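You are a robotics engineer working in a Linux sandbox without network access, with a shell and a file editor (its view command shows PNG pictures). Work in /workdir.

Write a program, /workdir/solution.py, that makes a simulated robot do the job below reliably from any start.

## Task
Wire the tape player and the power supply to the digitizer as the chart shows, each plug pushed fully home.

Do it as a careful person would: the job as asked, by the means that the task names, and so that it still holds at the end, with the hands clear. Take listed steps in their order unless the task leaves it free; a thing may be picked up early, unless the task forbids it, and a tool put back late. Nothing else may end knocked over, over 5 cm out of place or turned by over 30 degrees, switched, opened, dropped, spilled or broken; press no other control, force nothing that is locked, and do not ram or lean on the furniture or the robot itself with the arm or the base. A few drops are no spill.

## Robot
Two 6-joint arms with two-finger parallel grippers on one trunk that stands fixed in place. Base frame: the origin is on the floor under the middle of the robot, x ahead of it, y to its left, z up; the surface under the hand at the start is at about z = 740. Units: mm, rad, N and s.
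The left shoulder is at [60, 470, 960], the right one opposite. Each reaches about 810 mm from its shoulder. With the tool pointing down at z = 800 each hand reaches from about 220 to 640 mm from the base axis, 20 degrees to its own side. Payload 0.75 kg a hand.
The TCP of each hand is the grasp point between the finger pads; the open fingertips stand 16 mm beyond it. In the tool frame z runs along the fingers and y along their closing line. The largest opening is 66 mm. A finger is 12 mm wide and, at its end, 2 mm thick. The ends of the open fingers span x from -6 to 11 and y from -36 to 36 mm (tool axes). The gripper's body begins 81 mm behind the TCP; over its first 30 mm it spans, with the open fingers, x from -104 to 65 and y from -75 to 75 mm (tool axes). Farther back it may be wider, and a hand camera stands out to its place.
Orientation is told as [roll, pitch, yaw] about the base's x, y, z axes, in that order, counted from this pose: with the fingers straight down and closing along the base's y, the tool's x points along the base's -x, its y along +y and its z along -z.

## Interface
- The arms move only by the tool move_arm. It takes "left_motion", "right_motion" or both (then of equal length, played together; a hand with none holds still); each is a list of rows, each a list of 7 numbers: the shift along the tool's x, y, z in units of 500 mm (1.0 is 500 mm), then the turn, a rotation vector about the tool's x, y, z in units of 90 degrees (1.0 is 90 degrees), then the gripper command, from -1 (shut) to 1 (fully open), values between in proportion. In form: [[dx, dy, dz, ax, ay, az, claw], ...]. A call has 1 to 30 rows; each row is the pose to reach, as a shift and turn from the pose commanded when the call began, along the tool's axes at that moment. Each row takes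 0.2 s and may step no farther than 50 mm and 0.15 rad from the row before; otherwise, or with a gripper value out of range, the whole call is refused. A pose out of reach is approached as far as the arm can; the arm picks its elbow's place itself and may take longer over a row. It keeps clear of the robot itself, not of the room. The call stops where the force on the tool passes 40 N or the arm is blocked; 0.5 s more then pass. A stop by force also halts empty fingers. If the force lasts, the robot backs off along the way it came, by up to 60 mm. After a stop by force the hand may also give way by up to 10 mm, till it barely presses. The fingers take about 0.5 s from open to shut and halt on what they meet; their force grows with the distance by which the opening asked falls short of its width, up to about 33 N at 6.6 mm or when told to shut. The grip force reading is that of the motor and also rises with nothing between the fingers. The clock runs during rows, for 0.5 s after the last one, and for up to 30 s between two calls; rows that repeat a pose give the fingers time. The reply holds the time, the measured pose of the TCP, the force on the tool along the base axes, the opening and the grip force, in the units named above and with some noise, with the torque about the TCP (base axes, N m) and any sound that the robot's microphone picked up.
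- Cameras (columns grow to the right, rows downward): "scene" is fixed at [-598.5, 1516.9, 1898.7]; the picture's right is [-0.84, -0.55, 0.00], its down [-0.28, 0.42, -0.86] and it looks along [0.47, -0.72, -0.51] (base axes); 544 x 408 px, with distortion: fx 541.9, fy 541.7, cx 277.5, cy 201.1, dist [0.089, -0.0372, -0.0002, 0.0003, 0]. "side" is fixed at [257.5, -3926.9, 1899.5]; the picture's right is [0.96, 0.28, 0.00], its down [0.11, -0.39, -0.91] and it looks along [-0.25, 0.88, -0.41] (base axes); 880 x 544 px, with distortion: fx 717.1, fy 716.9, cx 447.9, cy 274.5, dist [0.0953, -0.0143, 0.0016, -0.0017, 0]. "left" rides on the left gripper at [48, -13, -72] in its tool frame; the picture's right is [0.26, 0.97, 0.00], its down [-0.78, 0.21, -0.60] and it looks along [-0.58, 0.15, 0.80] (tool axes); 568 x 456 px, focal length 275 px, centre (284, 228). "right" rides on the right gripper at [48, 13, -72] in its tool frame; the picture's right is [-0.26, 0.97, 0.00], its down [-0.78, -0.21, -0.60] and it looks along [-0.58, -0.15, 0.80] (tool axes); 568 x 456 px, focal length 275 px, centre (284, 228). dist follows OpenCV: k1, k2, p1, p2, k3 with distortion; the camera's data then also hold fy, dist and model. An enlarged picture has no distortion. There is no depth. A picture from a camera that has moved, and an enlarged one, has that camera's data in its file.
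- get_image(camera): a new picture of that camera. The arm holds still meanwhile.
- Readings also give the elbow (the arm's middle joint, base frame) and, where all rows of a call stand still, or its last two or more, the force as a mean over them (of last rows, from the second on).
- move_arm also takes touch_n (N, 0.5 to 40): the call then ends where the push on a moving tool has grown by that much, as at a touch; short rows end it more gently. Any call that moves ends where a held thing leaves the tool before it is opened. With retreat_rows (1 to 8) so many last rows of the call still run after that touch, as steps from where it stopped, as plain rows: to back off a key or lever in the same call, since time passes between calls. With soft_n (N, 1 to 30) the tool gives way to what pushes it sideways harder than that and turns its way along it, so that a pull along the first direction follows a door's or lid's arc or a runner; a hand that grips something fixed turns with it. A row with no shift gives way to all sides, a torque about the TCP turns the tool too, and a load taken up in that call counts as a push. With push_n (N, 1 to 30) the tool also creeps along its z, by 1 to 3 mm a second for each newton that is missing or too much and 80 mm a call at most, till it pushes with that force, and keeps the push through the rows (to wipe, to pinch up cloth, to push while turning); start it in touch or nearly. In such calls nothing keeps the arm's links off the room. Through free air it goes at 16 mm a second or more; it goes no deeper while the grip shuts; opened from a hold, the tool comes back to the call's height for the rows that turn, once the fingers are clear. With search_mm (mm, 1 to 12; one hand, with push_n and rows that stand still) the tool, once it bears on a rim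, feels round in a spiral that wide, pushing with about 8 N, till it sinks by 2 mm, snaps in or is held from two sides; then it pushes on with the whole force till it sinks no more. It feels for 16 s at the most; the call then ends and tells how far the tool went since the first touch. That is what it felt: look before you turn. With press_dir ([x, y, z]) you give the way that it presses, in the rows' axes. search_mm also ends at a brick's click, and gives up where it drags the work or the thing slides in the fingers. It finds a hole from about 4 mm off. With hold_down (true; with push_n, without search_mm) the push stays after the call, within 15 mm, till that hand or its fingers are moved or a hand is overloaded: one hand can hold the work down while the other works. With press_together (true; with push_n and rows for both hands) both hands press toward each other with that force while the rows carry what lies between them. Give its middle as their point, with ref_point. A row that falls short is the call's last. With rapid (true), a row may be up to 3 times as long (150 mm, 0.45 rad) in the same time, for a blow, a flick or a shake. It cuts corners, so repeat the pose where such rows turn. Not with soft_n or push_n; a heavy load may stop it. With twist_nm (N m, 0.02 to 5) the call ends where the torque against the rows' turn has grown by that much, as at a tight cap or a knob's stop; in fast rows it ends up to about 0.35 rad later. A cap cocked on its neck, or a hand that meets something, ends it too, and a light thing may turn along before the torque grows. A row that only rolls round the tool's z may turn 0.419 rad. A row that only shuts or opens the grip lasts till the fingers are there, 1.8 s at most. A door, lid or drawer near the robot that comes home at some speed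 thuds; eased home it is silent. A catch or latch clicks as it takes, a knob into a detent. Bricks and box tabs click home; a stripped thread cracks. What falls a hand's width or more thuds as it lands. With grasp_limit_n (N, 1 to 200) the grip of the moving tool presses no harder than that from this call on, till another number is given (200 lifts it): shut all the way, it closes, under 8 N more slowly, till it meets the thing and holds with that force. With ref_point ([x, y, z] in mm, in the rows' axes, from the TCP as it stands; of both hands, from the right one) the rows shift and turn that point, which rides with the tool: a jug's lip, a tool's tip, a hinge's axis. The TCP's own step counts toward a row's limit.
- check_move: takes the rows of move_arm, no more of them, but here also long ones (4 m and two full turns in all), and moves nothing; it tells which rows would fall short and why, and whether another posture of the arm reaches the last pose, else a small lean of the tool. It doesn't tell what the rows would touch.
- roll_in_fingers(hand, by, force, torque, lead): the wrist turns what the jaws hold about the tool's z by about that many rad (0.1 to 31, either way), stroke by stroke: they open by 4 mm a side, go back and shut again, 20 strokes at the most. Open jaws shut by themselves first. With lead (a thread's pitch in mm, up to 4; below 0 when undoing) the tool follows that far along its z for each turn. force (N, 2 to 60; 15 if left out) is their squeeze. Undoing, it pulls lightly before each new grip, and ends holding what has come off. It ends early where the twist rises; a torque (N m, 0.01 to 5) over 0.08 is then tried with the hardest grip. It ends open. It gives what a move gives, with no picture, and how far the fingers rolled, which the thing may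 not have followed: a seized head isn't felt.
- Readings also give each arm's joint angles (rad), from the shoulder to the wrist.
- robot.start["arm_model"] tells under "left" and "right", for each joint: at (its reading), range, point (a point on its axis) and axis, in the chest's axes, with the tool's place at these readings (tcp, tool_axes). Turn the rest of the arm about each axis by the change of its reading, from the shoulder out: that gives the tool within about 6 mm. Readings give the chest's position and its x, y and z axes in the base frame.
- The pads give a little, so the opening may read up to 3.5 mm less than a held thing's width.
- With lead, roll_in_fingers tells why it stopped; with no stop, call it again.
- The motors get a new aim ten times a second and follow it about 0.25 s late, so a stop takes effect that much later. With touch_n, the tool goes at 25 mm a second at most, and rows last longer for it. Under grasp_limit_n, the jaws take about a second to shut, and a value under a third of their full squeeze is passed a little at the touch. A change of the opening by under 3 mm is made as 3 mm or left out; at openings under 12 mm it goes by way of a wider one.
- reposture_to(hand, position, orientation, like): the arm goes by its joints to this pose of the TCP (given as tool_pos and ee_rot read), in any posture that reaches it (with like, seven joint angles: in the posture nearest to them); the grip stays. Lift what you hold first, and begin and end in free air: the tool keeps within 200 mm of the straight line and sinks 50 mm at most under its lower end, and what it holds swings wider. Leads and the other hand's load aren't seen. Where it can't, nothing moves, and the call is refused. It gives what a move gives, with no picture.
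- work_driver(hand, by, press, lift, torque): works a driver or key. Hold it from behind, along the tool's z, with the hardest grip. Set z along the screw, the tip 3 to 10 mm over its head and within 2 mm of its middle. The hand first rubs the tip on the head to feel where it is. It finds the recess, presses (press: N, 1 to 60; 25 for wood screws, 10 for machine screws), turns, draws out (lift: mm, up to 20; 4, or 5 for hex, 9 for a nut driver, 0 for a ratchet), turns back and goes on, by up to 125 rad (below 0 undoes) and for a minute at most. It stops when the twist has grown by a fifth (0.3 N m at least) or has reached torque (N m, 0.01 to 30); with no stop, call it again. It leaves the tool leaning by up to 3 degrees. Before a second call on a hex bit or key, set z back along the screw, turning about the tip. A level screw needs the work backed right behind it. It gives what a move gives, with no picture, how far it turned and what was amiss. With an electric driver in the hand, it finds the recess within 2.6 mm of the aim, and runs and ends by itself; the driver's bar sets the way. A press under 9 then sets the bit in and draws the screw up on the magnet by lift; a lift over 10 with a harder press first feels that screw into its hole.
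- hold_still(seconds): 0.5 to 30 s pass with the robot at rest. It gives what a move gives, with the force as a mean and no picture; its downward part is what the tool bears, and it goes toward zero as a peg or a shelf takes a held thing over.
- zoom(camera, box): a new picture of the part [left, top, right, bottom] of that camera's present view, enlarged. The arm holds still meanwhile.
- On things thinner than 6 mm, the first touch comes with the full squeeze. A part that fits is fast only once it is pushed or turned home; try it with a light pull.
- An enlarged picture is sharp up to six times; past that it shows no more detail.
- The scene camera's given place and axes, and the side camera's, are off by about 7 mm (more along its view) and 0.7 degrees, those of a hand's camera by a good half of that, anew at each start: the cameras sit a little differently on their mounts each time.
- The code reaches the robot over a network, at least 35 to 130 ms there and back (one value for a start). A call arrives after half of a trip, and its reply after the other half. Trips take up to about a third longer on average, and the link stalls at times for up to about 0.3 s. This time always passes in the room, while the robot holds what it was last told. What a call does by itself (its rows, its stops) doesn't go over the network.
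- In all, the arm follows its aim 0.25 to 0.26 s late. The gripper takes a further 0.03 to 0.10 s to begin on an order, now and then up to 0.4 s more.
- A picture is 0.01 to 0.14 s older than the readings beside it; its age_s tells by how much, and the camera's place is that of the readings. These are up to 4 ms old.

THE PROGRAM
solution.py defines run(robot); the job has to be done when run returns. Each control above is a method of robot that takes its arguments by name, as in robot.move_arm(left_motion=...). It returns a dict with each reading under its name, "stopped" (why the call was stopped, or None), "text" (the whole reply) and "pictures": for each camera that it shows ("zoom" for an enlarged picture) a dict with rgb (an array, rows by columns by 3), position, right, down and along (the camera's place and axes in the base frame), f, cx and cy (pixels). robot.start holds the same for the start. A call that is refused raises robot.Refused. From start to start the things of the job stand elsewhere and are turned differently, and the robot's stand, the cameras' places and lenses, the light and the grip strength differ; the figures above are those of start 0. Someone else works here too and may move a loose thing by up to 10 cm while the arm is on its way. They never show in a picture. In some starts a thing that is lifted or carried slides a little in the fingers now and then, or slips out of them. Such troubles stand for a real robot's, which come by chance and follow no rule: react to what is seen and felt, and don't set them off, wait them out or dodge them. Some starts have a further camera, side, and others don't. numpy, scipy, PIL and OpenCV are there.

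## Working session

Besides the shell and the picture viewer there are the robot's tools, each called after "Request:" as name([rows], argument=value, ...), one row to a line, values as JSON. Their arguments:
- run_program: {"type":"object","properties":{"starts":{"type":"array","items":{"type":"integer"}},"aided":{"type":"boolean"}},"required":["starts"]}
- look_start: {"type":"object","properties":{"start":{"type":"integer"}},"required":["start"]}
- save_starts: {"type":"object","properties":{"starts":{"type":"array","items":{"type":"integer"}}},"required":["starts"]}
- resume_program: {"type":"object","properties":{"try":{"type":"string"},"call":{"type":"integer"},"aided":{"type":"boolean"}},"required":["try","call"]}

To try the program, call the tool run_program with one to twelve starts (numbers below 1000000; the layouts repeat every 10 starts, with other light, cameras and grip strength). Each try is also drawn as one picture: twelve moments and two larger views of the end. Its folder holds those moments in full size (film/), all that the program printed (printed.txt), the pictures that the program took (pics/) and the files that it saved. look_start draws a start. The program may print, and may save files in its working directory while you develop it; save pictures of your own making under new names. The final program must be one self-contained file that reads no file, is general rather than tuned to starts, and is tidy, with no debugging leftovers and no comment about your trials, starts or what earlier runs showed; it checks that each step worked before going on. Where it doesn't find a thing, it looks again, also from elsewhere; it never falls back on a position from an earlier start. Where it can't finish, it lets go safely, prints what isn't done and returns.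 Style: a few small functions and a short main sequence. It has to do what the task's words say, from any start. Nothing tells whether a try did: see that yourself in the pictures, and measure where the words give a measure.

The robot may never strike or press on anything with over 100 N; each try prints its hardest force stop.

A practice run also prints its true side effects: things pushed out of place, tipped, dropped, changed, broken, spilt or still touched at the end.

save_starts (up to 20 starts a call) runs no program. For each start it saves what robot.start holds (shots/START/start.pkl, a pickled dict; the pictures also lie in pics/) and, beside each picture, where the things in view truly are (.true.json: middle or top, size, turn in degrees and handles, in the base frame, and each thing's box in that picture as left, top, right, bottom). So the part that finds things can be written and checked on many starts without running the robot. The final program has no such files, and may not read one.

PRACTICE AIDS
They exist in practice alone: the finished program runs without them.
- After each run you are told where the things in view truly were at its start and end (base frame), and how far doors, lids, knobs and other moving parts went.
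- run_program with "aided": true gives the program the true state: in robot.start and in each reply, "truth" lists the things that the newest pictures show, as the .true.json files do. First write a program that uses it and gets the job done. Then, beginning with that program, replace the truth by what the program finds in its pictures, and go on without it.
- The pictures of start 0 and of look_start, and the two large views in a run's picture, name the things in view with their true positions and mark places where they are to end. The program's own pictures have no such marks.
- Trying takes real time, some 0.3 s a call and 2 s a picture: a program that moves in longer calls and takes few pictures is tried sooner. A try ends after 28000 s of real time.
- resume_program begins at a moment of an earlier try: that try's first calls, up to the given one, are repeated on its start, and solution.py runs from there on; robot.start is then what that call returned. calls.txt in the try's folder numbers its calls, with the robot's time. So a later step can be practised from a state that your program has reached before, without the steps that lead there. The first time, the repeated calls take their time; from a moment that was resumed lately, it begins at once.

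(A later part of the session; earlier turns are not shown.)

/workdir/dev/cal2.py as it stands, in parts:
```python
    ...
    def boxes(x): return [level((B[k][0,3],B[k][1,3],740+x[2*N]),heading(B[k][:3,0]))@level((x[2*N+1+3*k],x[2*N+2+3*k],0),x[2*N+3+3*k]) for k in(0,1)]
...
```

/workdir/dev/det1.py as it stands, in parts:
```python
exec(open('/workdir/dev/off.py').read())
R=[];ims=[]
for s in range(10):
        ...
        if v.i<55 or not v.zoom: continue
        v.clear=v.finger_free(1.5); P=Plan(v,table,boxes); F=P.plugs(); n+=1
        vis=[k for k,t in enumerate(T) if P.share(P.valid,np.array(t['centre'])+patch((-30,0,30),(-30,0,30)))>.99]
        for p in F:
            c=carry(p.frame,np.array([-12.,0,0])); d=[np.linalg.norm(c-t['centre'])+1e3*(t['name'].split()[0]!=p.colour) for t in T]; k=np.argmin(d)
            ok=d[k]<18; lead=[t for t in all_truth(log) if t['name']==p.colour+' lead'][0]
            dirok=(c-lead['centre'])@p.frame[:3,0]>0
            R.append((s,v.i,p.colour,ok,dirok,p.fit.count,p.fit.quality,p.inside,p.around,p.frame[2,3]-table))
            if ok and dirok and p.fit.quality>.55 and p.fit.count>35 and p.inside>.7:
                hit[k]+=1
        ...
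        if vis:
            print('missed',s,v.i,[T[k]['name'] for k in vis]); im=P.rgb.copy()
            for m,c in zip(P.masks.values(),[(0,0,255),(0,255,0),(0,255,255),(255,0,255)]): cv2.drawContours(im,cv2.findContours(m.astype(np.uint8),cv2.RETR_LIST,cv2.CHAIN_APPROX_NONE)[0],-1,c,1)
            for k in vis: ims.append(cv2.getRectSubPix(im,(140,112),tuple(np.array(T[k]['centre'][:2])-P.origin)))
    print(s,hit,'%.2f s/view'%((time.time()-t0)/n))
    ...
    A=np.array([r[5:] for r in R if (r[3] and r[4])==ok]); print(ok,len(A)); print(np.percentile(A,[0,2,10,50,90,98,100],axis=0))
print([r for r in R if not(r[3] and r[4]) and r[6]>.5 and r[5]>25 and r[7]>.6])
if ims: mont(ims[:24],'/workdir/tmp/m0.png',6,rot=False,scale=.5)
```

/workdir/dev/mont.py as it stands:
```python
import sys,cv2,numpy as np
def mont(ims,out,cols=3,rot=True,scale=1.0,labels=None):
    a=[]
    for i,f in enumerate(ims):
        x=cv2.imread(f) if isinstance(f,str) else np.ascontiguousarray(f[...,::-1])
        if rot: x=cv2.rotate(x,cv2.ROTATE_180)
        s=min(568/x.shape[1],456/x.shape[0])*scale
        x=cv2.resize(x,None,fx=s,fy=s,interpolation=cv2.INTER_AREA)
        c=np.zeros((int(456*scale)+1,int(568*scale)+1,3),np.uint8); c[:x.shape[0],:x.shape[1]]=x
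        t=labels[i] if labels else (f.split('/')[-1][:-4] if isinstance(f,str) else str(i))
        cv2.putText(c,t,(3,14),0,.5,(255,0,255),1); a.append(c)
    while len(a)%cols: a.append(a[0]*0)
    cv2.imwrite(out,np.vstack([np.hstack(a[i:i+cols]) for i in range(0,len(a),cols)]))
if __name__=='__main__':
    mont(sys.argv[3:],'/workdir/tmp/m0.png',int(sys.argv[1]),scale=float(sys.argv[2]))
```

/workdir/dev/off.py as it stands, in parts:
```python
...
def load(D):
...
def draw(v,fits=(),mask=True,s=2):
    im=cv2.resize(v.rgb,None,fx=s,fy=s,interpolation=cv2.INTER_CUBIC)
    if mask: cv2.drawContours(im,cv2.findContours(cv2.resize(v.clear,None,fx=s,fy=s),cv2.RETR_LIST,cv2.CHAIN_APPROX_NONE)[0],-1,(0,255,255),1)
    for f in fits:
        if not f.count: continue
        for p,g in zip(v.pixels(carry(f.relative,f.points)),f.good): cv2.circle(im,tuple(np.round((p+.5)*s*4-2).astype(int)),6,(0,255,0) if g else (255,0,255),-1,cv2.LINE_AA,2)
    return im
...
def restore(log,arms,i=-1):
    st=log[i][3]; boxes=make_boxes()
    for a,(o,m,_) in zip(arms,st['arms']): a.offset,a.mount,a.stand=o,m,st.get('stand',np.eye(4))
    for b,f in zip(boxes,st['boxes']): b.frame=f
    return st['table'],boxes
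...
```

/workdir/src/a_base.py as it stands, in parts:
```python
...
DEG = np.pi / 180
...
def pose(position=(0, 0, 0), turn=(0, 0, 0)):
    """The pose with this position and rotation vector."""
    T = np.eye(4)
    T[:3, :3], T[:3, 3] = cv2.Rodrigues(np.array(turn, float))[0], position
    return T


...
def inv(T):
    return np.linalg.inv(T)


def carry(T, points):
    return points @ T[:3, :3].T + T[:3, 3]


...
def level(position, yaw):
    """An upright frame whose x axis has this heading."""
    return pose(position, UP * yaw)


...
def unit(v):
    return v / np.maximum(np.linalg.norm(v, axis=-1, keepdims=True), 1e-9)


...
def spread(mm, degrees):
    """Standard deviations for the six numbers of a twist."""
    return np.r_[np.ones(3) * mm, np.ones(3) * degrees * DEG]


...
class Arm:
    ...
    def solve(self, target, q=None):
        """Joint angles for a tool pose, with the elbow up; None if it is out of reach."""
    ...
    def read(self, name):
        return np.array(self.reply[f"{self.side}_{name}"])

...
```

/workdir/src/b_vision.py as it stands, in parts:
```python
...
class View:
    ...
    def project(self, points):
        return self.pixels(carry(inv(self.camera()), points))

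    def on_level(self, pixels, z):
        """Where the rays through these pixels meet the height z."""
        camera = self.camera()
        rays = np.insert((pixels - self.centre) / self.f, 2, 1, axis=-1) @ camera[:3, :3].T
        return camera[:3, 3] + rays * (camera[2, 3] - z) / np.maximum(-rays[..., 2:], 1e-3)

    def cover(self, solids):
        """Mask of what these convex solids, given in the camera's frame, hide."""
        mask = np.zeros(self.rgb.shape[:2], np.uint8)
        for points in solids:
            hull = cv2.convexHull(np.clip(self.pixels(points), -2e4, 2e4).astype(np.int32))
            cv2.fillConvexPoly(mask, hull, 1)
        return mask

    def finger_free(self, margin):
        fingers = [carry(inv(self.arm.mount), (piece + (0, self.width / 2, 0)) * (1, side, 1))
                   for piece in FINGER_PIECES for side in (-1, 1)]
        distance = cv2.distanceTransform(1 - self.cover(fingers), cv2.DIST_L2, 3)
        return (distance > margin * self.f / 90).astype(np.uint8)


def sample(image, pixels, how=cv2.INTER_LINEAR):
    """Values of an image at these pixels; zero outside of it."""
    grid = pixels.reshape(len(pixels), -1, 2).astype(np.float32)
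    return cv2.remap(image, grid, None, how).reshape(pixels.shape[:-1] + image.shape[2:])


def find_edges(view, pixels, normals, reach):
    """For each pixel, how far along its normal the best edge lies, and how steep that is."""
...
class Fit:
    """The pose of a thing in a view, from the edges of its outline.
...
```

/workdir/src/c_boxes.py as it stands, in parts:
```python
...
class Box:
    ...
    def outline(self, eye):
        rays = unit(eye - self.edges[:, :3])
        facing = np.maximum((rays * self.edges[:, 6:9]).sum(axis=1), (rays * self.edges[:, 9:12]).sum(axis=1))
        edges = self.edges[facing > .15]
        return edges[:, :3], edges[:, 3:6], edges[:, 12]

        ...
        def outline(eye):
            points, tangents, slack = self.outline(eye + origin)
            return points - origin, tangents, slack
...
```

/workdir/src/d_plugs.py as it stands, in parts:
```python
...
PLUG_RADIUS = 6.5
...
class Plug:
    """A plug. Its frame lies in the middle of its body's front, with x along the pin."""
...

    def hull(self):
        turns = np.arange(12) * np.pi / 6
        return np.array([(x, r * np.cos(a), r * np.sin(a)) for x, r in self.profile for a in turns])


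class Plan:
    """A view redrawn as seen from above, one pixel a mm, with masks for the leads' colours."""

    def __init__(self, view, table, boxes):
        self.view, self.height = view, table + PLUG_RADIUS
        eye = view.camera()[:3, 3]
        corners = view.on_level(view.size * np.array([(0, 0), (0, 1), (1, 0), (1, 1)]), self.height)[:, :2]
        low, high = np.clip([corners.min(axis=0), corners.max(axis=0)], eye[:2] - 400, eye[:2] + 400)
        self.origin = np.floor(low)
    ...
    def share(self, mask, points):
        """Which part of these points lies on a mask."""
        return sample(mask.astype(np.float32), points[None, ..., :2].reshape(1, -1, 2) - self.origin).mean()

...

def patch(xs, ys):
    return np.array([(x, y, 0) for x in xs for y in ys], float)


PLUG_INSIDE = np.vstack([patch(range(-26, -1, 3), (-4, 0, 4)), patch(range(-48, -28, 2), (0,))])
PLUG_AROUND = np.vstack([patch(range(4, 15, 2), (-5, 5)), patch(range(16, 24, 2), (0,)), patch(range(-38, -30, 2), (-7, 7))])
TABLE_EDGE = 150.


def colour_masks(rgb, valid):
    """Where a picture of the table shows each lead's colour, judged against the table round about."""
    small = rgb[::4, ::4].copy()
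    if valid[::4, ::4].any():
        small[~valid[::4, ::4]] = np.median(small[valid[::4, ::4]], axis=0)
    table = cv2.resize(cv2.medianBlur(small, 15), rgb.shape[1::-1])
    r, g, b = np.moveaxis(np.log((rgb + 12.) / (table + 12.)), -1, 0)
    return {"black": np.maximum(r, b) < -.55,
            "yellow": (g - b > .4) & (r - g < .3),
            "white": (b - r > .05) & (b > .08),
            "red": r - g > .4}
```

View /workdir/tmp/m0.png

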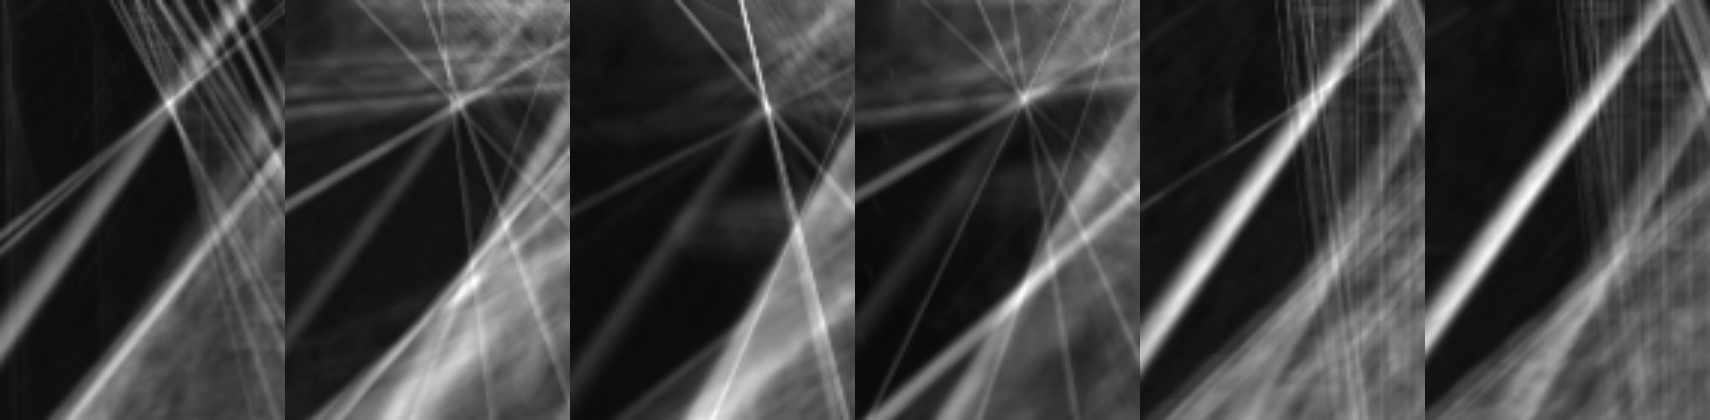

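```bash
cd /workdir && python3 - <<'E'
s=open('src/d_plugs.py').read()
s=s[:s.index('class Plan:')]+'''def patch(xs, ys):
    return np.array([(x, y, 0) for x in xs for y in ys], float)


def ramp(values, low, high):
    return np.clip((values - low) / (high - low), 0, 1)


# Points that have a plug's colour, and points round it that have not, in the plug's frame.
ON_PLUG = np.vstack([patch(range(-26, -1, 3), (-4, 0, 4)), patch(range(-50, -28, 2), (0,))])
OFF_PLUG = np.vstack([patch(range(-26, -1, 5), (-10, 10)), patch(range(3, 13, 3), (-5, 5)),
                      patch(range(14, 26, 2), (0,)), patch(range(-42, -30, 3), (-7, 7))])
PLANK = np.array(list(itertools.product((-100, 185), (-600, 600), (770, 837))), float)


def lead_colours(rgb, valid):
    """How much each pixel of a picture of the table has each lead's colour, from 0 to 1."""
    small, known = rgb[::4, ::4].copy(), valid[::4, ::4]
    small[~known] = np.median(small[known], axis=0) if known.any() else 0
    table = cv2.resize(cv2.medianBlur(small, 15), rgb.shape[1::-1])
    r, g, b = np.moveaxis(np.log((rgb + np.float32(4)) / (table + np.float32(4))), -1, 0)
    grey = ramp(b - r, .04, .13) * valid
    return {"black": np.maximum(grey * ramp(-g, 0, .25), ramp(-np.maximum(r, b), .8, 1.2) * valid),
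            "yellow": ramp(g - b, .15, .5) * ramp(g - r, -.4, -.2) * valid,
            "white": grey * ramp(g, -.25, -.05),
            "red": ramp(r - g, .2, .5) * valid}


class Plan:
    """A view of the table redrawn as seen from above, one pixel a mm, sorted by the leads' colours."""

    def __init__(self, view, table, boxes):
        self.view, self.height = view, table + PLUG_RADIUS
        camera = view.camera()
        corners = view.on_level(view.size * np.array([(0, 0), (0, 1), (1, 0), (1, 1)]), self.height)[:, :2]
        self.origin, end = np.clip([corners.min(axis=0), corners.max(axis=0)], camera[:2, 3] - 450, camera[:2, 3] + 450)
        x, y = np.meshgrid(*map(np.arange, self.origin, end + 8))
        self.points = np.dstack([x, y, 0 * x + self.height])
        seen = carry(inv(camera), self.points)
        pixels = np.clip(view.pixels(seen), -9, 9999)
        hidden = view.cover([carry(inv(camera), box.corners(3)) for box in boxes if box.frame is not None])
        self.valid = (sample(view.clear * (1 - hidden), pixels, cv2.INTER_NEAREST) > 0) & (seen[..., 2] > 30)
        above = camera[2, 3] - self.height
        self.valid &= np.linalg.norm(seen, axis=2) < 1.9 * above
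        for z in PLANK[:2, 2]:
            self.valid &= x + (camera[0, 3] - x) * (z - self.height) / above > PLANK[-1, 0]
        self.rgb = sample(cv2.GaussianBlur(view.rgb, (0, 0), .3 + view.f / above / 3), pixels)
        self.colours = lead_colours(self.rgb, self.valid)

    def at(self, image, points):
        return sample(image.astype(np.float32), points.reshape(-1, points.shape[-2], 3)[..., :2] - self.origin)

    def match(self, colour, middles, yaws):
        """How well a plug fits at each of these places and headings, from 0 to 1."""
        def mean(pattern):
            turned = np.array([carry(level((0, 0, 0), yaw), pattern + (14, 0, 0)) for yaw in yaws])
            return np.array([self.at(self.colours[colour], middles[:, None] + one).mean(axis=1) for one in turned])
        return mean(ON_PLUG) - mean(OFF_PLUG)

    def plugs(self, colour):
        """The plugs of this colour that lie in view."""
        thick = cv2.blur(self.colours[colour], (9, 9)) > .6
        count, labels = cv2.connectedComponents(thick.astype(np.uint8))
        yaws, found = np.arange(0, 360, 6) * DEG, []
        for i in range(1, count):
            middles = self.points[labels == i]
            if not 25 < len(middles) < 2500:
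                continue
            scores = self.match(colour, middles, yaws)
            k, j = np.unravel_index(scores.argmax(), scores.shape)
            if scores[k, j] < .45:
                continue
            plug = Plug(colour, level(middles[j], yaws[k]) @ pose((14, 0, 0)))
            scale = self.view.f / np.linalg.norm(middles[j] - self.view.camera()[:3, 3])
            fit = max((Fit(self.view, plug.outline, plug.frame, spread((3, 2, 2), (1, 4, 6)), reach * scale)
                       for reach in (1.2, 3)), key=lambda fit: fit.count)
            plug.frame, plug.fit, plug.score = fit.pose(), fit, scores[k, j]
            found.append(plug)
        return found
'''
open('src/d_plugs.py','w').write(s)
s=open('dev/det1.py').read()
s=s.replace("F=P.plugs()","F=[p for c in P.colours for p in P.plugs(c)]").replace("P.share(P.valid,np.array(t['centre'])+patch((-30,0,30),(-30,0,30)))","P.at(P.valid,np.array(t['centre'])+patch((-30,0,30),(-30,0,30))).mean()")
s=s.replace("p.inside,p.around","p.score,0").replace("p.fit.quality>.55 and p.fit.count>35 and p.inside>.7","p.fit.quality+p.score>1.15 and p.fit.count>30").replace("r[6]>.5 and r[5]>25 and r[7]>.6","r[6]+r[7]>1 and r[5]>25").replace("zip(P.masks.values()","zip([m>.5 for m in P.colours.values()]")
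s=s.replace("print('missed',s,v.i,[T[k]['name'] for k in vis])","print('missed',s,v.i,[T[k]['name'] for k in vis],[(p.colour,p.fit.count,round(p.fit.quality,2),round(float(p.score),2)) for p in F])").replace("print([r for r in R","print([(*r[:3],np.array(r[3:])) for r in R")
open('dev/det1.py','w').write(s)
E
time python3 dev/det1.py
```

```text
0 [1, 4, 2, 4, 3, 3, 2, 2] 0.25 s/view
1 [4, 3, 0, 2, 3, 2, 5, 3] 0.23 s/view
2 [2, 2, 3, 1, 3, 5, 0, 2] 0.30 s/view
missed 3 71 ['white plug'] [('black', 50, np.float64(0.63), 0.78), ('yellow', 23, np.float64(0.19), 0.69), ('white', 52, np.float64(0.48), 1.0), ('red', 103, np.float64(0.96), 0.99)]
3 [1, 2, 1, 1, 2, 2, 2, 2] 0.21 s/view
4 [0, 6, 4, 1, 4, 3, 1, 3] 0.30 s/view
5 [2, 4, 1, 3, 3, 2, 2, 3] 0.29 s/view
6 [3, 4, 2, 2, 2, 2, 3, 2] 0.28 s/view
7 [3, 3, 2, 2, 3, 1, 2, 2] 0.31 s/view
8 [5, 1, 3, 3, 3, 2, 0, 3] 0.24 s/view
9 [3, 3, 2, 3, 3, 2, 2, 2] 0.30 s/view
True 220
[[  5.     0.11   0.5    0.    -0.07]
 [ 14.14   0.21   0.54   0.     1.27]
 [ 30.     0.4    0.78   0.     2.11]
 [ 83.     0.83   0.98   0.     5.08]
 [104.     0.95   1.     0.     7.34]
 [111.48   0.98   1.     0.     8.12]
 [115.     1.     1.     0.     8.81]]
False 381
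[[ 0.    0.    0.45  0.    1.61]
 [ 0.    0.    0.47  0.    3.75]
 [ 6.    0.09  0.51  0.    5.59]
 [21.    0.25  0.64  0.    6.57]
 [36.    0.4   0.81  0.    7.62]
 [46.    0.62  0.89  0.    8.5 ]
 [58.    0.87  1.    0.    9.43]]
[(0, 60, 'black', array([ 0.  ,  1.  , 46.  ,  0.42,  0.63,  0.  ,  7.02])), (0, 64, 'white', array([ 0.  ,  1.  , 30.  ,  0.41,  0.86,  0.  ,  5.68])), (0, 66, 'yellow', array([ 1.  ,  0.  , 37.  ,  0.54,  0.53,  0.  ,  4.17])), (0, 73, 'white', array([ 0.  ,  1.  , 35.  ,  0.34,  0.66,  0.  ,  7.88])), (1, 66, 'black', array([ 0.  ,  0.  , 40.  ,  0.34,  0.72,  0.  ,  7.35])), (1, 67, 'white', array([ 0.  ,  0.  , 43.  ,  0.38,  0.65,  0.  ,  6.36])), (1, 80, 'yellow', array([ 0.  ,  1.  , 28.  ,  0.32,  0.71,  0.  ,  7.62])), (2, 58, 'black', array([ 0.  ,  1.  , 26.  ,  0.33,  0.85,  0.  ,  4.59])), (2, 61, 'red', array([ 0.  ,  1.  , 30.  ,  0.41,  0.72,  0.  ,  7.67])), (2, 64, 'red', array([ 0.  ,  1.  , 37.  ,  0.56,  0.75,  0.  ,  7.16])), (2, 73, 'white', array([ 0.  ,  1.  , 30.  ,  0.49,  0.64,  0.  ,  6.95])), (2, 74, 'red', array([ 0.  ,  0.  , 40.  ,  0.65,  0.49,  0.  ,  2.52])), (2, 76, 'white', array([ 0.  ,  1.  , 35.  ,  0.43,  0.66,  0.  ,  7.73])), (2, 76, 'red', array([ 0.  ,  1.  , 27.  ,  0.39,  0.73,  0.  ,  7.2 ])), (2, 77, 'black', array([ 0.  ,  1.  , 31.  ,  0.3 ,  0.72,  0.  ,  6.32])), (3, 64, 'black', array([ 0.  ,  1.  , 42.  ,  0.53,  0.92,  0.  ,  6.59])), (3, 64, 'white', array([ 0.  ,  0.  , 40.  ,  0.37,  0.82,  0.  ,  6.62])), (3, 64, 'red', array([ 0.  ,  0.  , 30.  ,  0.28,  0.74,  0.  ,  6.15])), (3, 71, 'black', array([ 1.  ,  0.  , 50.  ,  0.63,  0.78,  0.  ,  1.61])), (3, 71, 'white', array([ 0.  ,  1.  , 52.  ,  0.48,  1.  ,  0.  ,  4.18])), (3, 73, 'yellow', array([ 0.  ,  1.  , 31.  ,  0.4 ,  0.7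 ,  0.  ,  5.33])), (3, 73, 'white', array([ 0.  ,  0.  , 37.  ,  0.37,  0.68,  0.  ,  6.93])), (3, 73, 'white', array([ 0.  ,  1.  , 47.  ,  0.66,  0.72,  0.  ,  6.98])), (3, 73, 'red', array([ 0.  ,  0.  , 32.  ,  0.44,  0.72,  0.  ,  6.79])), (3, 74, 'black', array([ 0.  ,  0.  , 42.  ,  0.4 ,  0.87,  0.  ,  7.1 ])), (3, 76, 'white', array([ 1.  ,  0.  , 58.  ,  0.87,  0.83,  0.  ,  4.01])), (3, 76, 'red', array([ 0.  ,  1.  , 40.  ,  0.4 ,  0.69,  0.  ,  5.92])), (3, 77, 'black', array([ 0.  ,  1.  , 27.  ,  0.26,  0.77,  0.  ,  6.13])), (4, 63, 'black', array([ 0.  ,  0.  , 27.  ,  0.71,  0.76,  0.  ,  5.96])), (4, 67, 'black', array([ 0.  ,  1.  , 26.  ,  0.7 ,  0.76,  0.  ,  5.7 ])), (4, 75, 'yellow', array([ 0.  ,  0.  , 26.  ,  0.36,  0.7 ,  0.  ,  7.29])), (4, 78, 'black', array([ 0.  ,  0.  , 44.  ,  0.4 ,  0.89,  0.  ,  6.83])), (4, 81, 'black', array([ 0.  ,  1.  , 34.  ,  0.33,  0.84,  0.  ,  6.68])), (4, 81, 'yellow', array([ 0.  ,  1.  , 28.  ,  0.68,  0.6 ,  0.  ,  6.15])), (4, 84, 'black', array([ 0.  ,  1.  , 33.  ,  0.32,  0.83,  0.  ,  7.1 ])), (5, 67, 'black', array([ 0.  ,  0.  , 30.  ,  0.28,  0.86,  0.  ,  5.59])), (5, 78, 'black', array([ 0.  ,  1.  , 26.  ,  0.23,  0.81,  0.  ,  7.84])), (5, 81, 'white', array([ 1.  ,  0.  , 49.  ,  0.86,  0.61,  0.  ,  6.05])), (6, 61, 'black', array([ 1.  ,  0.  , 38.  ,  0.39,  0.71,  0.  ,  6.58])), (6, 61, 'yellow', array([ 0.  ,  1.  , 28.  ,  0.28,  0.75,  0.  ,  6.69])), (6, 73, 'red', array([ 0.  ,  1.  , 42.  ,  0.53,  0.74,  0.  ,  6.54])), (6, 73, 'red', array([ 0.  ,  1.  , 47.  ,  0.42,  0.62,  0.  ,  6.25])), (6, 74, 'black', array([ 0.  ,  1.  , 30.  ,  0.27,  0.82,  0.  ,  7.21])), (6, 74, 'black', array([ 0.  ,  0.  , 36.  ,  0.33,  0.8 ,  0.  ,  6.5 ])), (6, 76, 'black', array([ 0.  ,  0.  ,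 27.  ,  0.48,  0.93,  0.  ,  6.41])), (6, 76, 'white', array([ 0.  ,  0.  , 39.  ,  0.33,  0.72,  0.  ,  7.18])), (6, 76, 'red', array([ 0.  ,  1.  , 32.  ,  0.44,  0.9 ,  0.  ,  5.57])), (7, 60, 'black', array([ 0.  ,  1.  , 30.  ,  0.27,  0.76,  0.  ,  7.28])), (7, 60, 'black', array([ 1.  ,  0.  , 36.  ,  0.51,  0.56,  0.  ,  4.54])), (7, 61, 'red', array([ 0.  ,  1.  , 34.  ,  0.62,  0.54,  0.  ,  6.71])), (7, 64, 'red', array([ 0.  ,  0.  , 51.  ,  0.5 ,  0.72,  0.  ,  7.09])), (7, 73, 'red', array([ 0.  ,  0.  , 38.  ,  0.4 ,  0.76,  0.  ,  6.15])), (7, 74, 'black', array([ 0.  ,  1.  , 28.  ,  0.25,  0.84,  0.  ,  7.  ])), (7, 74, 'black', array([ 0.  ,  0.  , 29.  ,  0.27,  0.89,  0.  ,  6.66])), (7, 77, 'black', array([ 0.  ,  1.  , 29.  ,  0.27,  0.84,  0.  ,  7.34])), (7, 80, 'red', array([ 0.  ,  1.  , 26.  ,  0.41,  0.68,  0.  ,  6.1 ])), (8, 59, 'yellow', array([ 0.  ,  1.  , 32.  ,  0.28,  0.72,  0.  ,  6.48])), (8, 77, 'yellow', array([ 0.  ,  0.  , 27.  ,  0.35,  0.75,  0.  ,  6.5 ])), (8, 78, 'black', array([ 0.  ,  0.  , 33.  ,  0.3 ,  0.82,  0.  ,  6.27])), (8, 81, 'black', array([ 0.  ,  1.  , 27.  ,  0.26,  0.84,  0.  ,  6.3 ])), (9, 60, 'black', array([ 0.  ,  1.  , 31.  ,  0.28,  0.8 ,  0.  ,  6.35])), (9, 61, 'white', array([ 0.  ,  1.  , 27.  ,  0.23,  0.8 ,  0.  ,  5.56])), (9, 63, 'black', array([ 0.  ,  1.  , 27.  ,  0.24,  0.88,  0.  ,  7.29])), (9, 63, 'white', array([ 0.  ,  1.  , 34.  ,  0.38,  0.71,  0.  ,  6.99])), (9, 64, 'white', array([ 0.  ,  1.  , 42.  ,  0.37,  0.67,  0.  ,  7.56])), (9, 73, 'black', array([ 1.  ,  0.  , 37.  ,  0.4 ,  0.74,  0.  ,  6.41])), (9, 73, 'yellow', array([ 0.  ,  1.  , 37.  ,  0.36,  0.75,  0.  ,  6.34])), (9, 74, 'black', array([ 0.  ,  1.  , 33.  ,  0.29,  0.83,  0.  ,  7.16])), (9, 74, 'black', array([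 0.  ,  0.  , 31.  ,  0.28,  0.85,  0.  ,  6.2 ])), (9, 77, 'black', array([ 0.  ,  1.  , 32.  ,  0.3 ,  0.84,  0.  ,  8.  ])), (9, 77, 'white', array([ 0.  ,  0.  , 33.  ,  0.29,  0.71,  0.  ,  7.55]))]
real	0m48.825s
user	0m49.382s
sys	0m0.516s
```

View /workdir/tmp/m0.png

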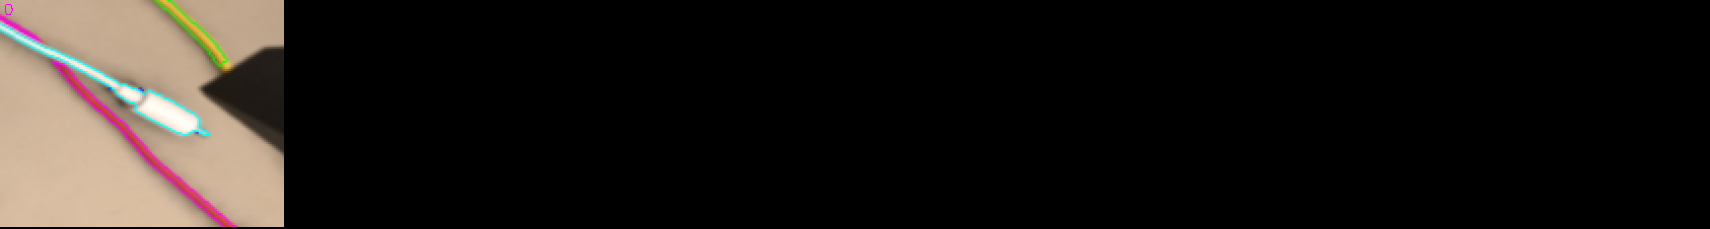

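```bash
cd /workdir && python3 - <<'E'
s=open('src/d_plugs.py').read()
a=s.index("# Points that have a plug's"); b=s.index("PLANK =")
s=s[:a]+'''# Patches in a plug's frame, and how much its colour there counts for or against a plug.
PLUG_PATTERN = [(patch(range(-25, -1, 3), (-4.5, 4.5)), .7), (patch(range(-50, -29, 2), (0,)), .3),
                (patch(range(-26, -1, 5), (-11, 11)), -.5), (patch(range(-44, -32, 3), (-7, 7)), -.3),
                (patch(range(5, 13, 2), (-5.5, 5.5)), -.3), (patch((18, 22), range(-6, 7, 3)), -.6)]
'''+s[b:]
a=s.index("        def mean(pattern):"); b=s.index("    def plugs(self")
s=s[:a]+'''        scores = 0
        for pattern, weight in PLUG_PATTERN:
            image = np.where(self.valid, self.colours[colour], weight < 0) - np.float32(weight < 0)
            turned = [carry(level((0, 0, 0), yaw), pattern + (14, 0, 0)) for yaw in yaws]
            means = [self.at(image, middles[:, None] + points).mean(axis=1) for points in turned]
            scores = scores + weight * (np.array(means) + (weight < 0))
        return scores

'''+s[b:]
s=s.replace("return sample(image.astype(np.float32), points","return sample(np.asarray(image, np.float32), points").replace("< 1.9 * above","< 1.7 * above")
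s=s.replace('''            fit = max((Fit(self.view, plug.outline, plug.frame, spread((3, 2, 2), (1, 4, 6)), reach * scale)
                       for reach in (1.2, 3)), key=lambda fit: fit.count)''','''            fit = plug.fit_in(self.view, plug.frame, spread((3, 2, 2), (1, 4, 6)))''').replace("            scale = self.view.f / np.linalg.norm(middles[j] - self.view.camera()[:3, 3])\n","").replace("< .45:","< .55:")
s=s.replace('''    def hull(self):''','''    def fit_in(self, view, guess, play, clear=None):
        """The best fit from near a guess; it is tried farther afield only if it is poor."""
        reach, best = 2 * view.f / np.linalg.norm(guess[:3, 3] - view.camera()[:3, 3]), None
        for shift in ((0, 0, 0), (-1, 0, 0), (1, 0, 0), (0, -1, 0), (0, 1, 0)):
            fit = Fit(view, self.outline, guess @ pose(shift * play[:3]), play, reach, clear)
            best = fit if best is None or fit.count > best.count else best
            if best.quality > .75:
                break
        return best

    def hull(self):''')
open('src/d_plugs.py','w').write(s)
s=open('dev/det1.py').read()
s=s.replace("ok=d[k]<18","ok=d[k]<25").replace("p.fit.quality+p.score>1.15 and p.fit.count>30","p.fit.quality+p.score>1.3")
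s=s[:s.index("print([(*r[:3]")]+"if ims: mont(ims[:32],'/workdir/tmp/m0.png',8,rot=False,scale=.4,labels=labs)\n"
s=s.replace("R=[];ims=[]","R=[];ims=[];labs=[]").replace("            for k in vis: ims.append(","            for k in vis: labs.append('miss'); ims.append(")
s=s.replace("        if vis:\n","            if (p.fit.quality+p.score>1.15 and not(ok and dirok)) or (ok and dirok and p.fit.quality<.55):\n                im=cv2.getRectSubPix(draw(v,[p.fit]),(284,228),tuple(2*v.project(c))); ims.append(im); labs.append(f'{s} {int(ok)}{int(dirok)} {p.colour} s{p.score:.2f} q{p.fit.quality:.2f}')\n        if vis:\n")
open('dev/det1.py','w').write(s)
E
time python3 dev/det1.py
```

```text
0 [1, 3, 1, 2, 1, 3, 2, 1] 0.21 s/view
1 [1, 3, 0, 2, 0, 2, 4, 3] 0.20 s/view
2 [2, 2, 3, 0, 3, 3, 0, 1] 0.22 s/view
3 [0, 1, 2, 0, 1, 2, 1, 2] 0.21 s/view
4 [0, 4, 4, 0, 4, 3, 1, 1] 0.24 s/view
5 [1, 2, 1, 2, 2, 2, 0, 3] 0.25 s/view
6 [3, 2, 1, 2, 2, 2, 2, 2] 0.25 s/view
7 [2, 2, 2, 1, 2, 1, 2, 1] 0.30 s/view
8 [4, 0, 3, 3, 3, 2, 0, 2] 0.21 s/view
9 [2, 1, 2, 3, 2, 2, 2, 2] 0.29 s/view
True 158
[[ 32.     0.29   0.56   0.    -0.21]
 [ 34.14   0.31   0.57   0.     1.15]
 [ 57.7    0.55   0.73   0.     2.18]
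 [ 96.     0.86   1.     0.     4.58]
 [105.     0.94   1.     0.     7.4 ]
 [112.58   0.97   1.     0.     8.06]
 [116.     0.98   1.     0.     8.9 ]]
False 73
[[ 4.    0.04  0.56  0.    3.8 ]
 [11.44  0.11  0.56  0.    5.11]
 [20.    0.18  0.57  0.    5.71]
 [30.    0.29  0.64  0.    6.52]
 [42.8   0.39  0.8   0.    7.45]
 [50.48  0.46  0.85  0.    8.29]
 [59.    0.53  0.89  0.    9.29]]
real	0m43.400s
user	0m43.927s
sys	0m0.655s
```

View /workdir/tmp/m0.png

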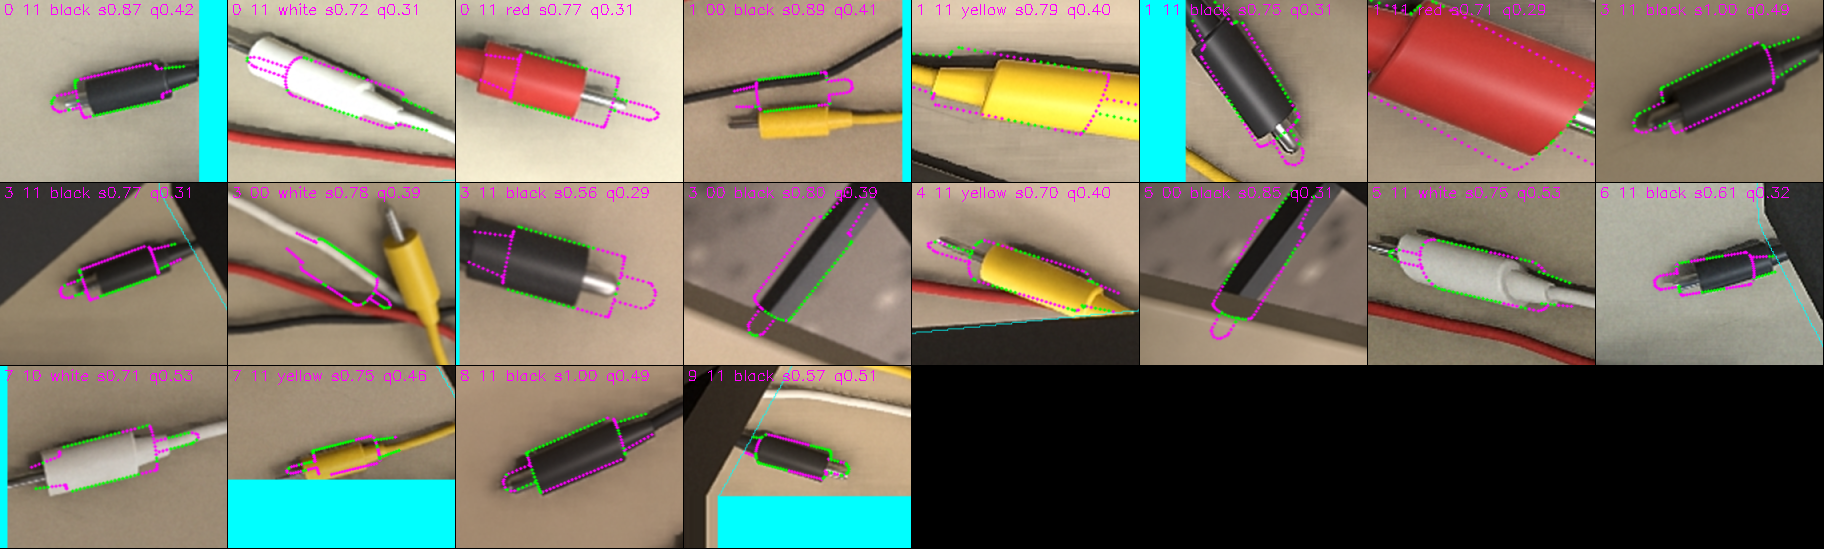

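```bash
cd /workdir && cat > tmp/a6.py <<'E'
exec(open('/workdir/dev/off.py').read())
log,arms,V=load('/workdir/runs/011_start0'); table,boxes=restore(log,arms)
F=pickle.load(open('/workdir/runs/011_start0/fits.pkl','rb')); rel={f[0]:f[1] for f in F}
ims=[]
for i,j in((74,75),(82,83)):
    v=[v for v in V if v.i==i][0]; g=np.stack(np.meshgrid([0],np.arange(12,-12,-.05),np.arange(12,-12,-.05),indexing='ij'),-1)[0].transpose(1,0,2)
    ims.append(sample(v.rgb,v.pixels(carry(rel[j],g))))
# mean rectified fronts from calibration views
acc={}
for v in V:
    if v.i>58 or not v.zoom: continue
    v.clear=v.finger_free(2)
    for b in boxes[:2]:
        f=Fit(v,b.outline,b.frame,spread(3,1),4)
        if f.count<60 or f.quality<.6: continue
        for c,y in b.jacks.items():
            p=v.pixels(carry(f.relative,g+(0,y,45)))
            if sample(v.clear,p,cv2.INTER_NEAREST).min()>0: acc.setdefault((b.name,c),[]).append(sample(v.rgb,p))
for k in [('digitizer','white'),('digitizer','black'),('digitizer','red'),('tape player','white')]: ims.append(np.mean(acc[k],0).astype(np.uint8))
for im in ims:
    for r in(2,3,9): 
        for a in np.arange(0,6.28,.4): cv2.circle(im,(int(240+20*r*np.cos(a)),int(240+20*r*np.sin(a))),1,(0,255,255),-1)
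mont(ims,'/workdir/tmp/m0.png',3,rot=False,scale=.8)
# residuals by edge kind as 3d displacement
A={}
for run in('011_start0','009_start3','009_start0'):
  log,arms,V=load('/workdir/runs/'+run); table,boxes=restore(log,arms)
  for v in V:
    if v.i>58 or not v.zoom: continue
    v.clear=v.finger_free(2)
    for b in boxes[:2]:
        f=Fit(v,b.outline,b.frame,spread(8,2),8)
        if f.count<60 or f.quality<.6: continue
        P,Tn,S=b.outline(inv(f.relative)[:3,3]); seen=carry(f.relative,P); px=v.pixels(seen); k=(sample(v.clear,px,cv2.INTER_NEAREST)>0)&(seen[:,2]>30)
        P,Tn,S,seen,px=P[k],Tn[k],S[k],seen[k],px[k]; al=unit(v.pixels(carry(f.relative,P+.1*Tn))-px); n=al[:,::-1]*(1,-1); off,st=find_edges(v,px,n,4)
        push=(np.c_[n,-(n*seen[:,:2]).sum(1)/seen[:,2]]*(v.f/seen[:,2])[:,None])@f.relative[:3,:3]
        for p,t,s,u,o,w in zip(P,Tn,S,push,off,st):
            if w<2: continue
            if s==.1: y=min(b.jacks,key=lambda c:abs(b.jacks[c]-p[1])); key=(b.name,y); u=np.r_[u,u@unit(p-(0,b.jacks[y],45))]
            else: key=(b.name,s,int(np.abs(t).argmax()),*np.round(p*(np.abs(t)<.5))); u=np.r_[u,0]
            A.setdefault(key,[]).append(np.r_[u,o])
for k,a in sorted(A.items(),key=str):
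    a=np.array(a); w=np.ones(len(a))
    if len(a)<40: continue
    for _ in range(6): x=np.linalg.solve(a[:,:4].T@(a[:,:4]*w[:,None])+3*np.eye(4),a[:,:4].T@(w*a[:,4])); r=a[:,4]-a[:,:4]@x; w=1/(1+(r/.7)**2)
    print(' '.join(map(str,k)),len(a),x,'mad %.2f'%np.median(np.abs(r)))
E
python3 tmp/a6.py
```

```text
digitizer black 585 [-0.1  -0.06  0.2  -0.15] mad 0.14
digitizer red 896 [-0.26 -0.03  0.33 -0.22] mad 0.19
digitizer white 934 [-0.21  0.07  0.28 -0.26] mad 0.18
digitizer yellow 952 [-0.06  0.27  0.14 -0.24] mad 0.19
digitizer 0.2 0 0.0 -48.0 75.0 129 [-0.   -0.11  0.01  0.  ] mad 0.13
digitizer 0.2 0 0.0 48.0 75.0 208 [ 0.    0.07 -0.18  0.  ] mad 0.16
digitizer 0.2 1 126.0 0.0 75.0 314 [ 0.17  0.   -0.11  0.  ] mad 0.08
digitizer 0.2 1 74.0 -0.0 75.0 442 [-0.61 -0.    0.17  0.  ] mad 0.12
digitizer 0.7 0 0.0 -120.0 74.0 54 [-0.    0.08  0.01  0.  ] mad 0.37
digitizer 0.7 0 0.0 120.0 74.0 495 [ 0.    0.43 -0.17  0.  ] mad 0.46
digitizer 0.7 1 0.0 -0.0 74.0 955 [ 0.98  0.   -0.77  0.  ] mad 0.65
digitizer 0.7 1 140.0 -0.0 74.0 555 [-0.03  0.    0.2   0.  ] mad 0.26
digitizer 0.7 2 0.0 -120.0 0.0 108 [ 0.39 -0.15 -0.    0.  ] mad 0.18
digitizer 0.7 2 0.0 120.0 0.0 286 [-0.52 -0.39 -0.    0.  ] mad 0.86
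digitizer 1.5 1 0.0 -0.0 6.0 539 [ 0.23 -0.   -1.4   0.  ] mad 0.29
tape player red 740 [-0.09 -0.1   0.11 -0.14] mad 0.19
tape player white 841 [-0.03  0.02  0.05  0.09] mad 0.10
tape player yellow 812 [ 0.01 -0.01 -0.01  0.01] mad 0.09
tape player 0.2 1 0.0 0.0 25.0 141 [ 0.04 -0.   -0.09  0.  ] mad 0.08
tape player 0.2 1 0.0 0.0 65.0 105 [-0.37  0.    0.38  0.  ] mad 0.26
tape player 0.2 2 0.0 50.0 0.0 71 [ 0.11  0.08 -0.    0.  ] mad 0.16
tape player 0.7 0 0.0 -180.0 90.0 580 [ 0.    0.11 -0.01  0.  ] mad 0.30
tape player 0.7 1 0.0 -0.0 90.0 830 [ 0.46  0.   -0.45  0.  ] mad 0.38
tape player 0.7 1 250.0 -0.0 90.0 253 [-0.06 -0.    0.06  0.  ] mad 0.12
tape player 0.7 2 0.0 -180.0 0.0 223 [ 0.64 -0.05 -0.    0.  ] mad 0.89
tape player 1.5 1 0.0 -0.0 6.0 522 [ 0.4   0.   -1.35  0.  ] mad 0.32
```

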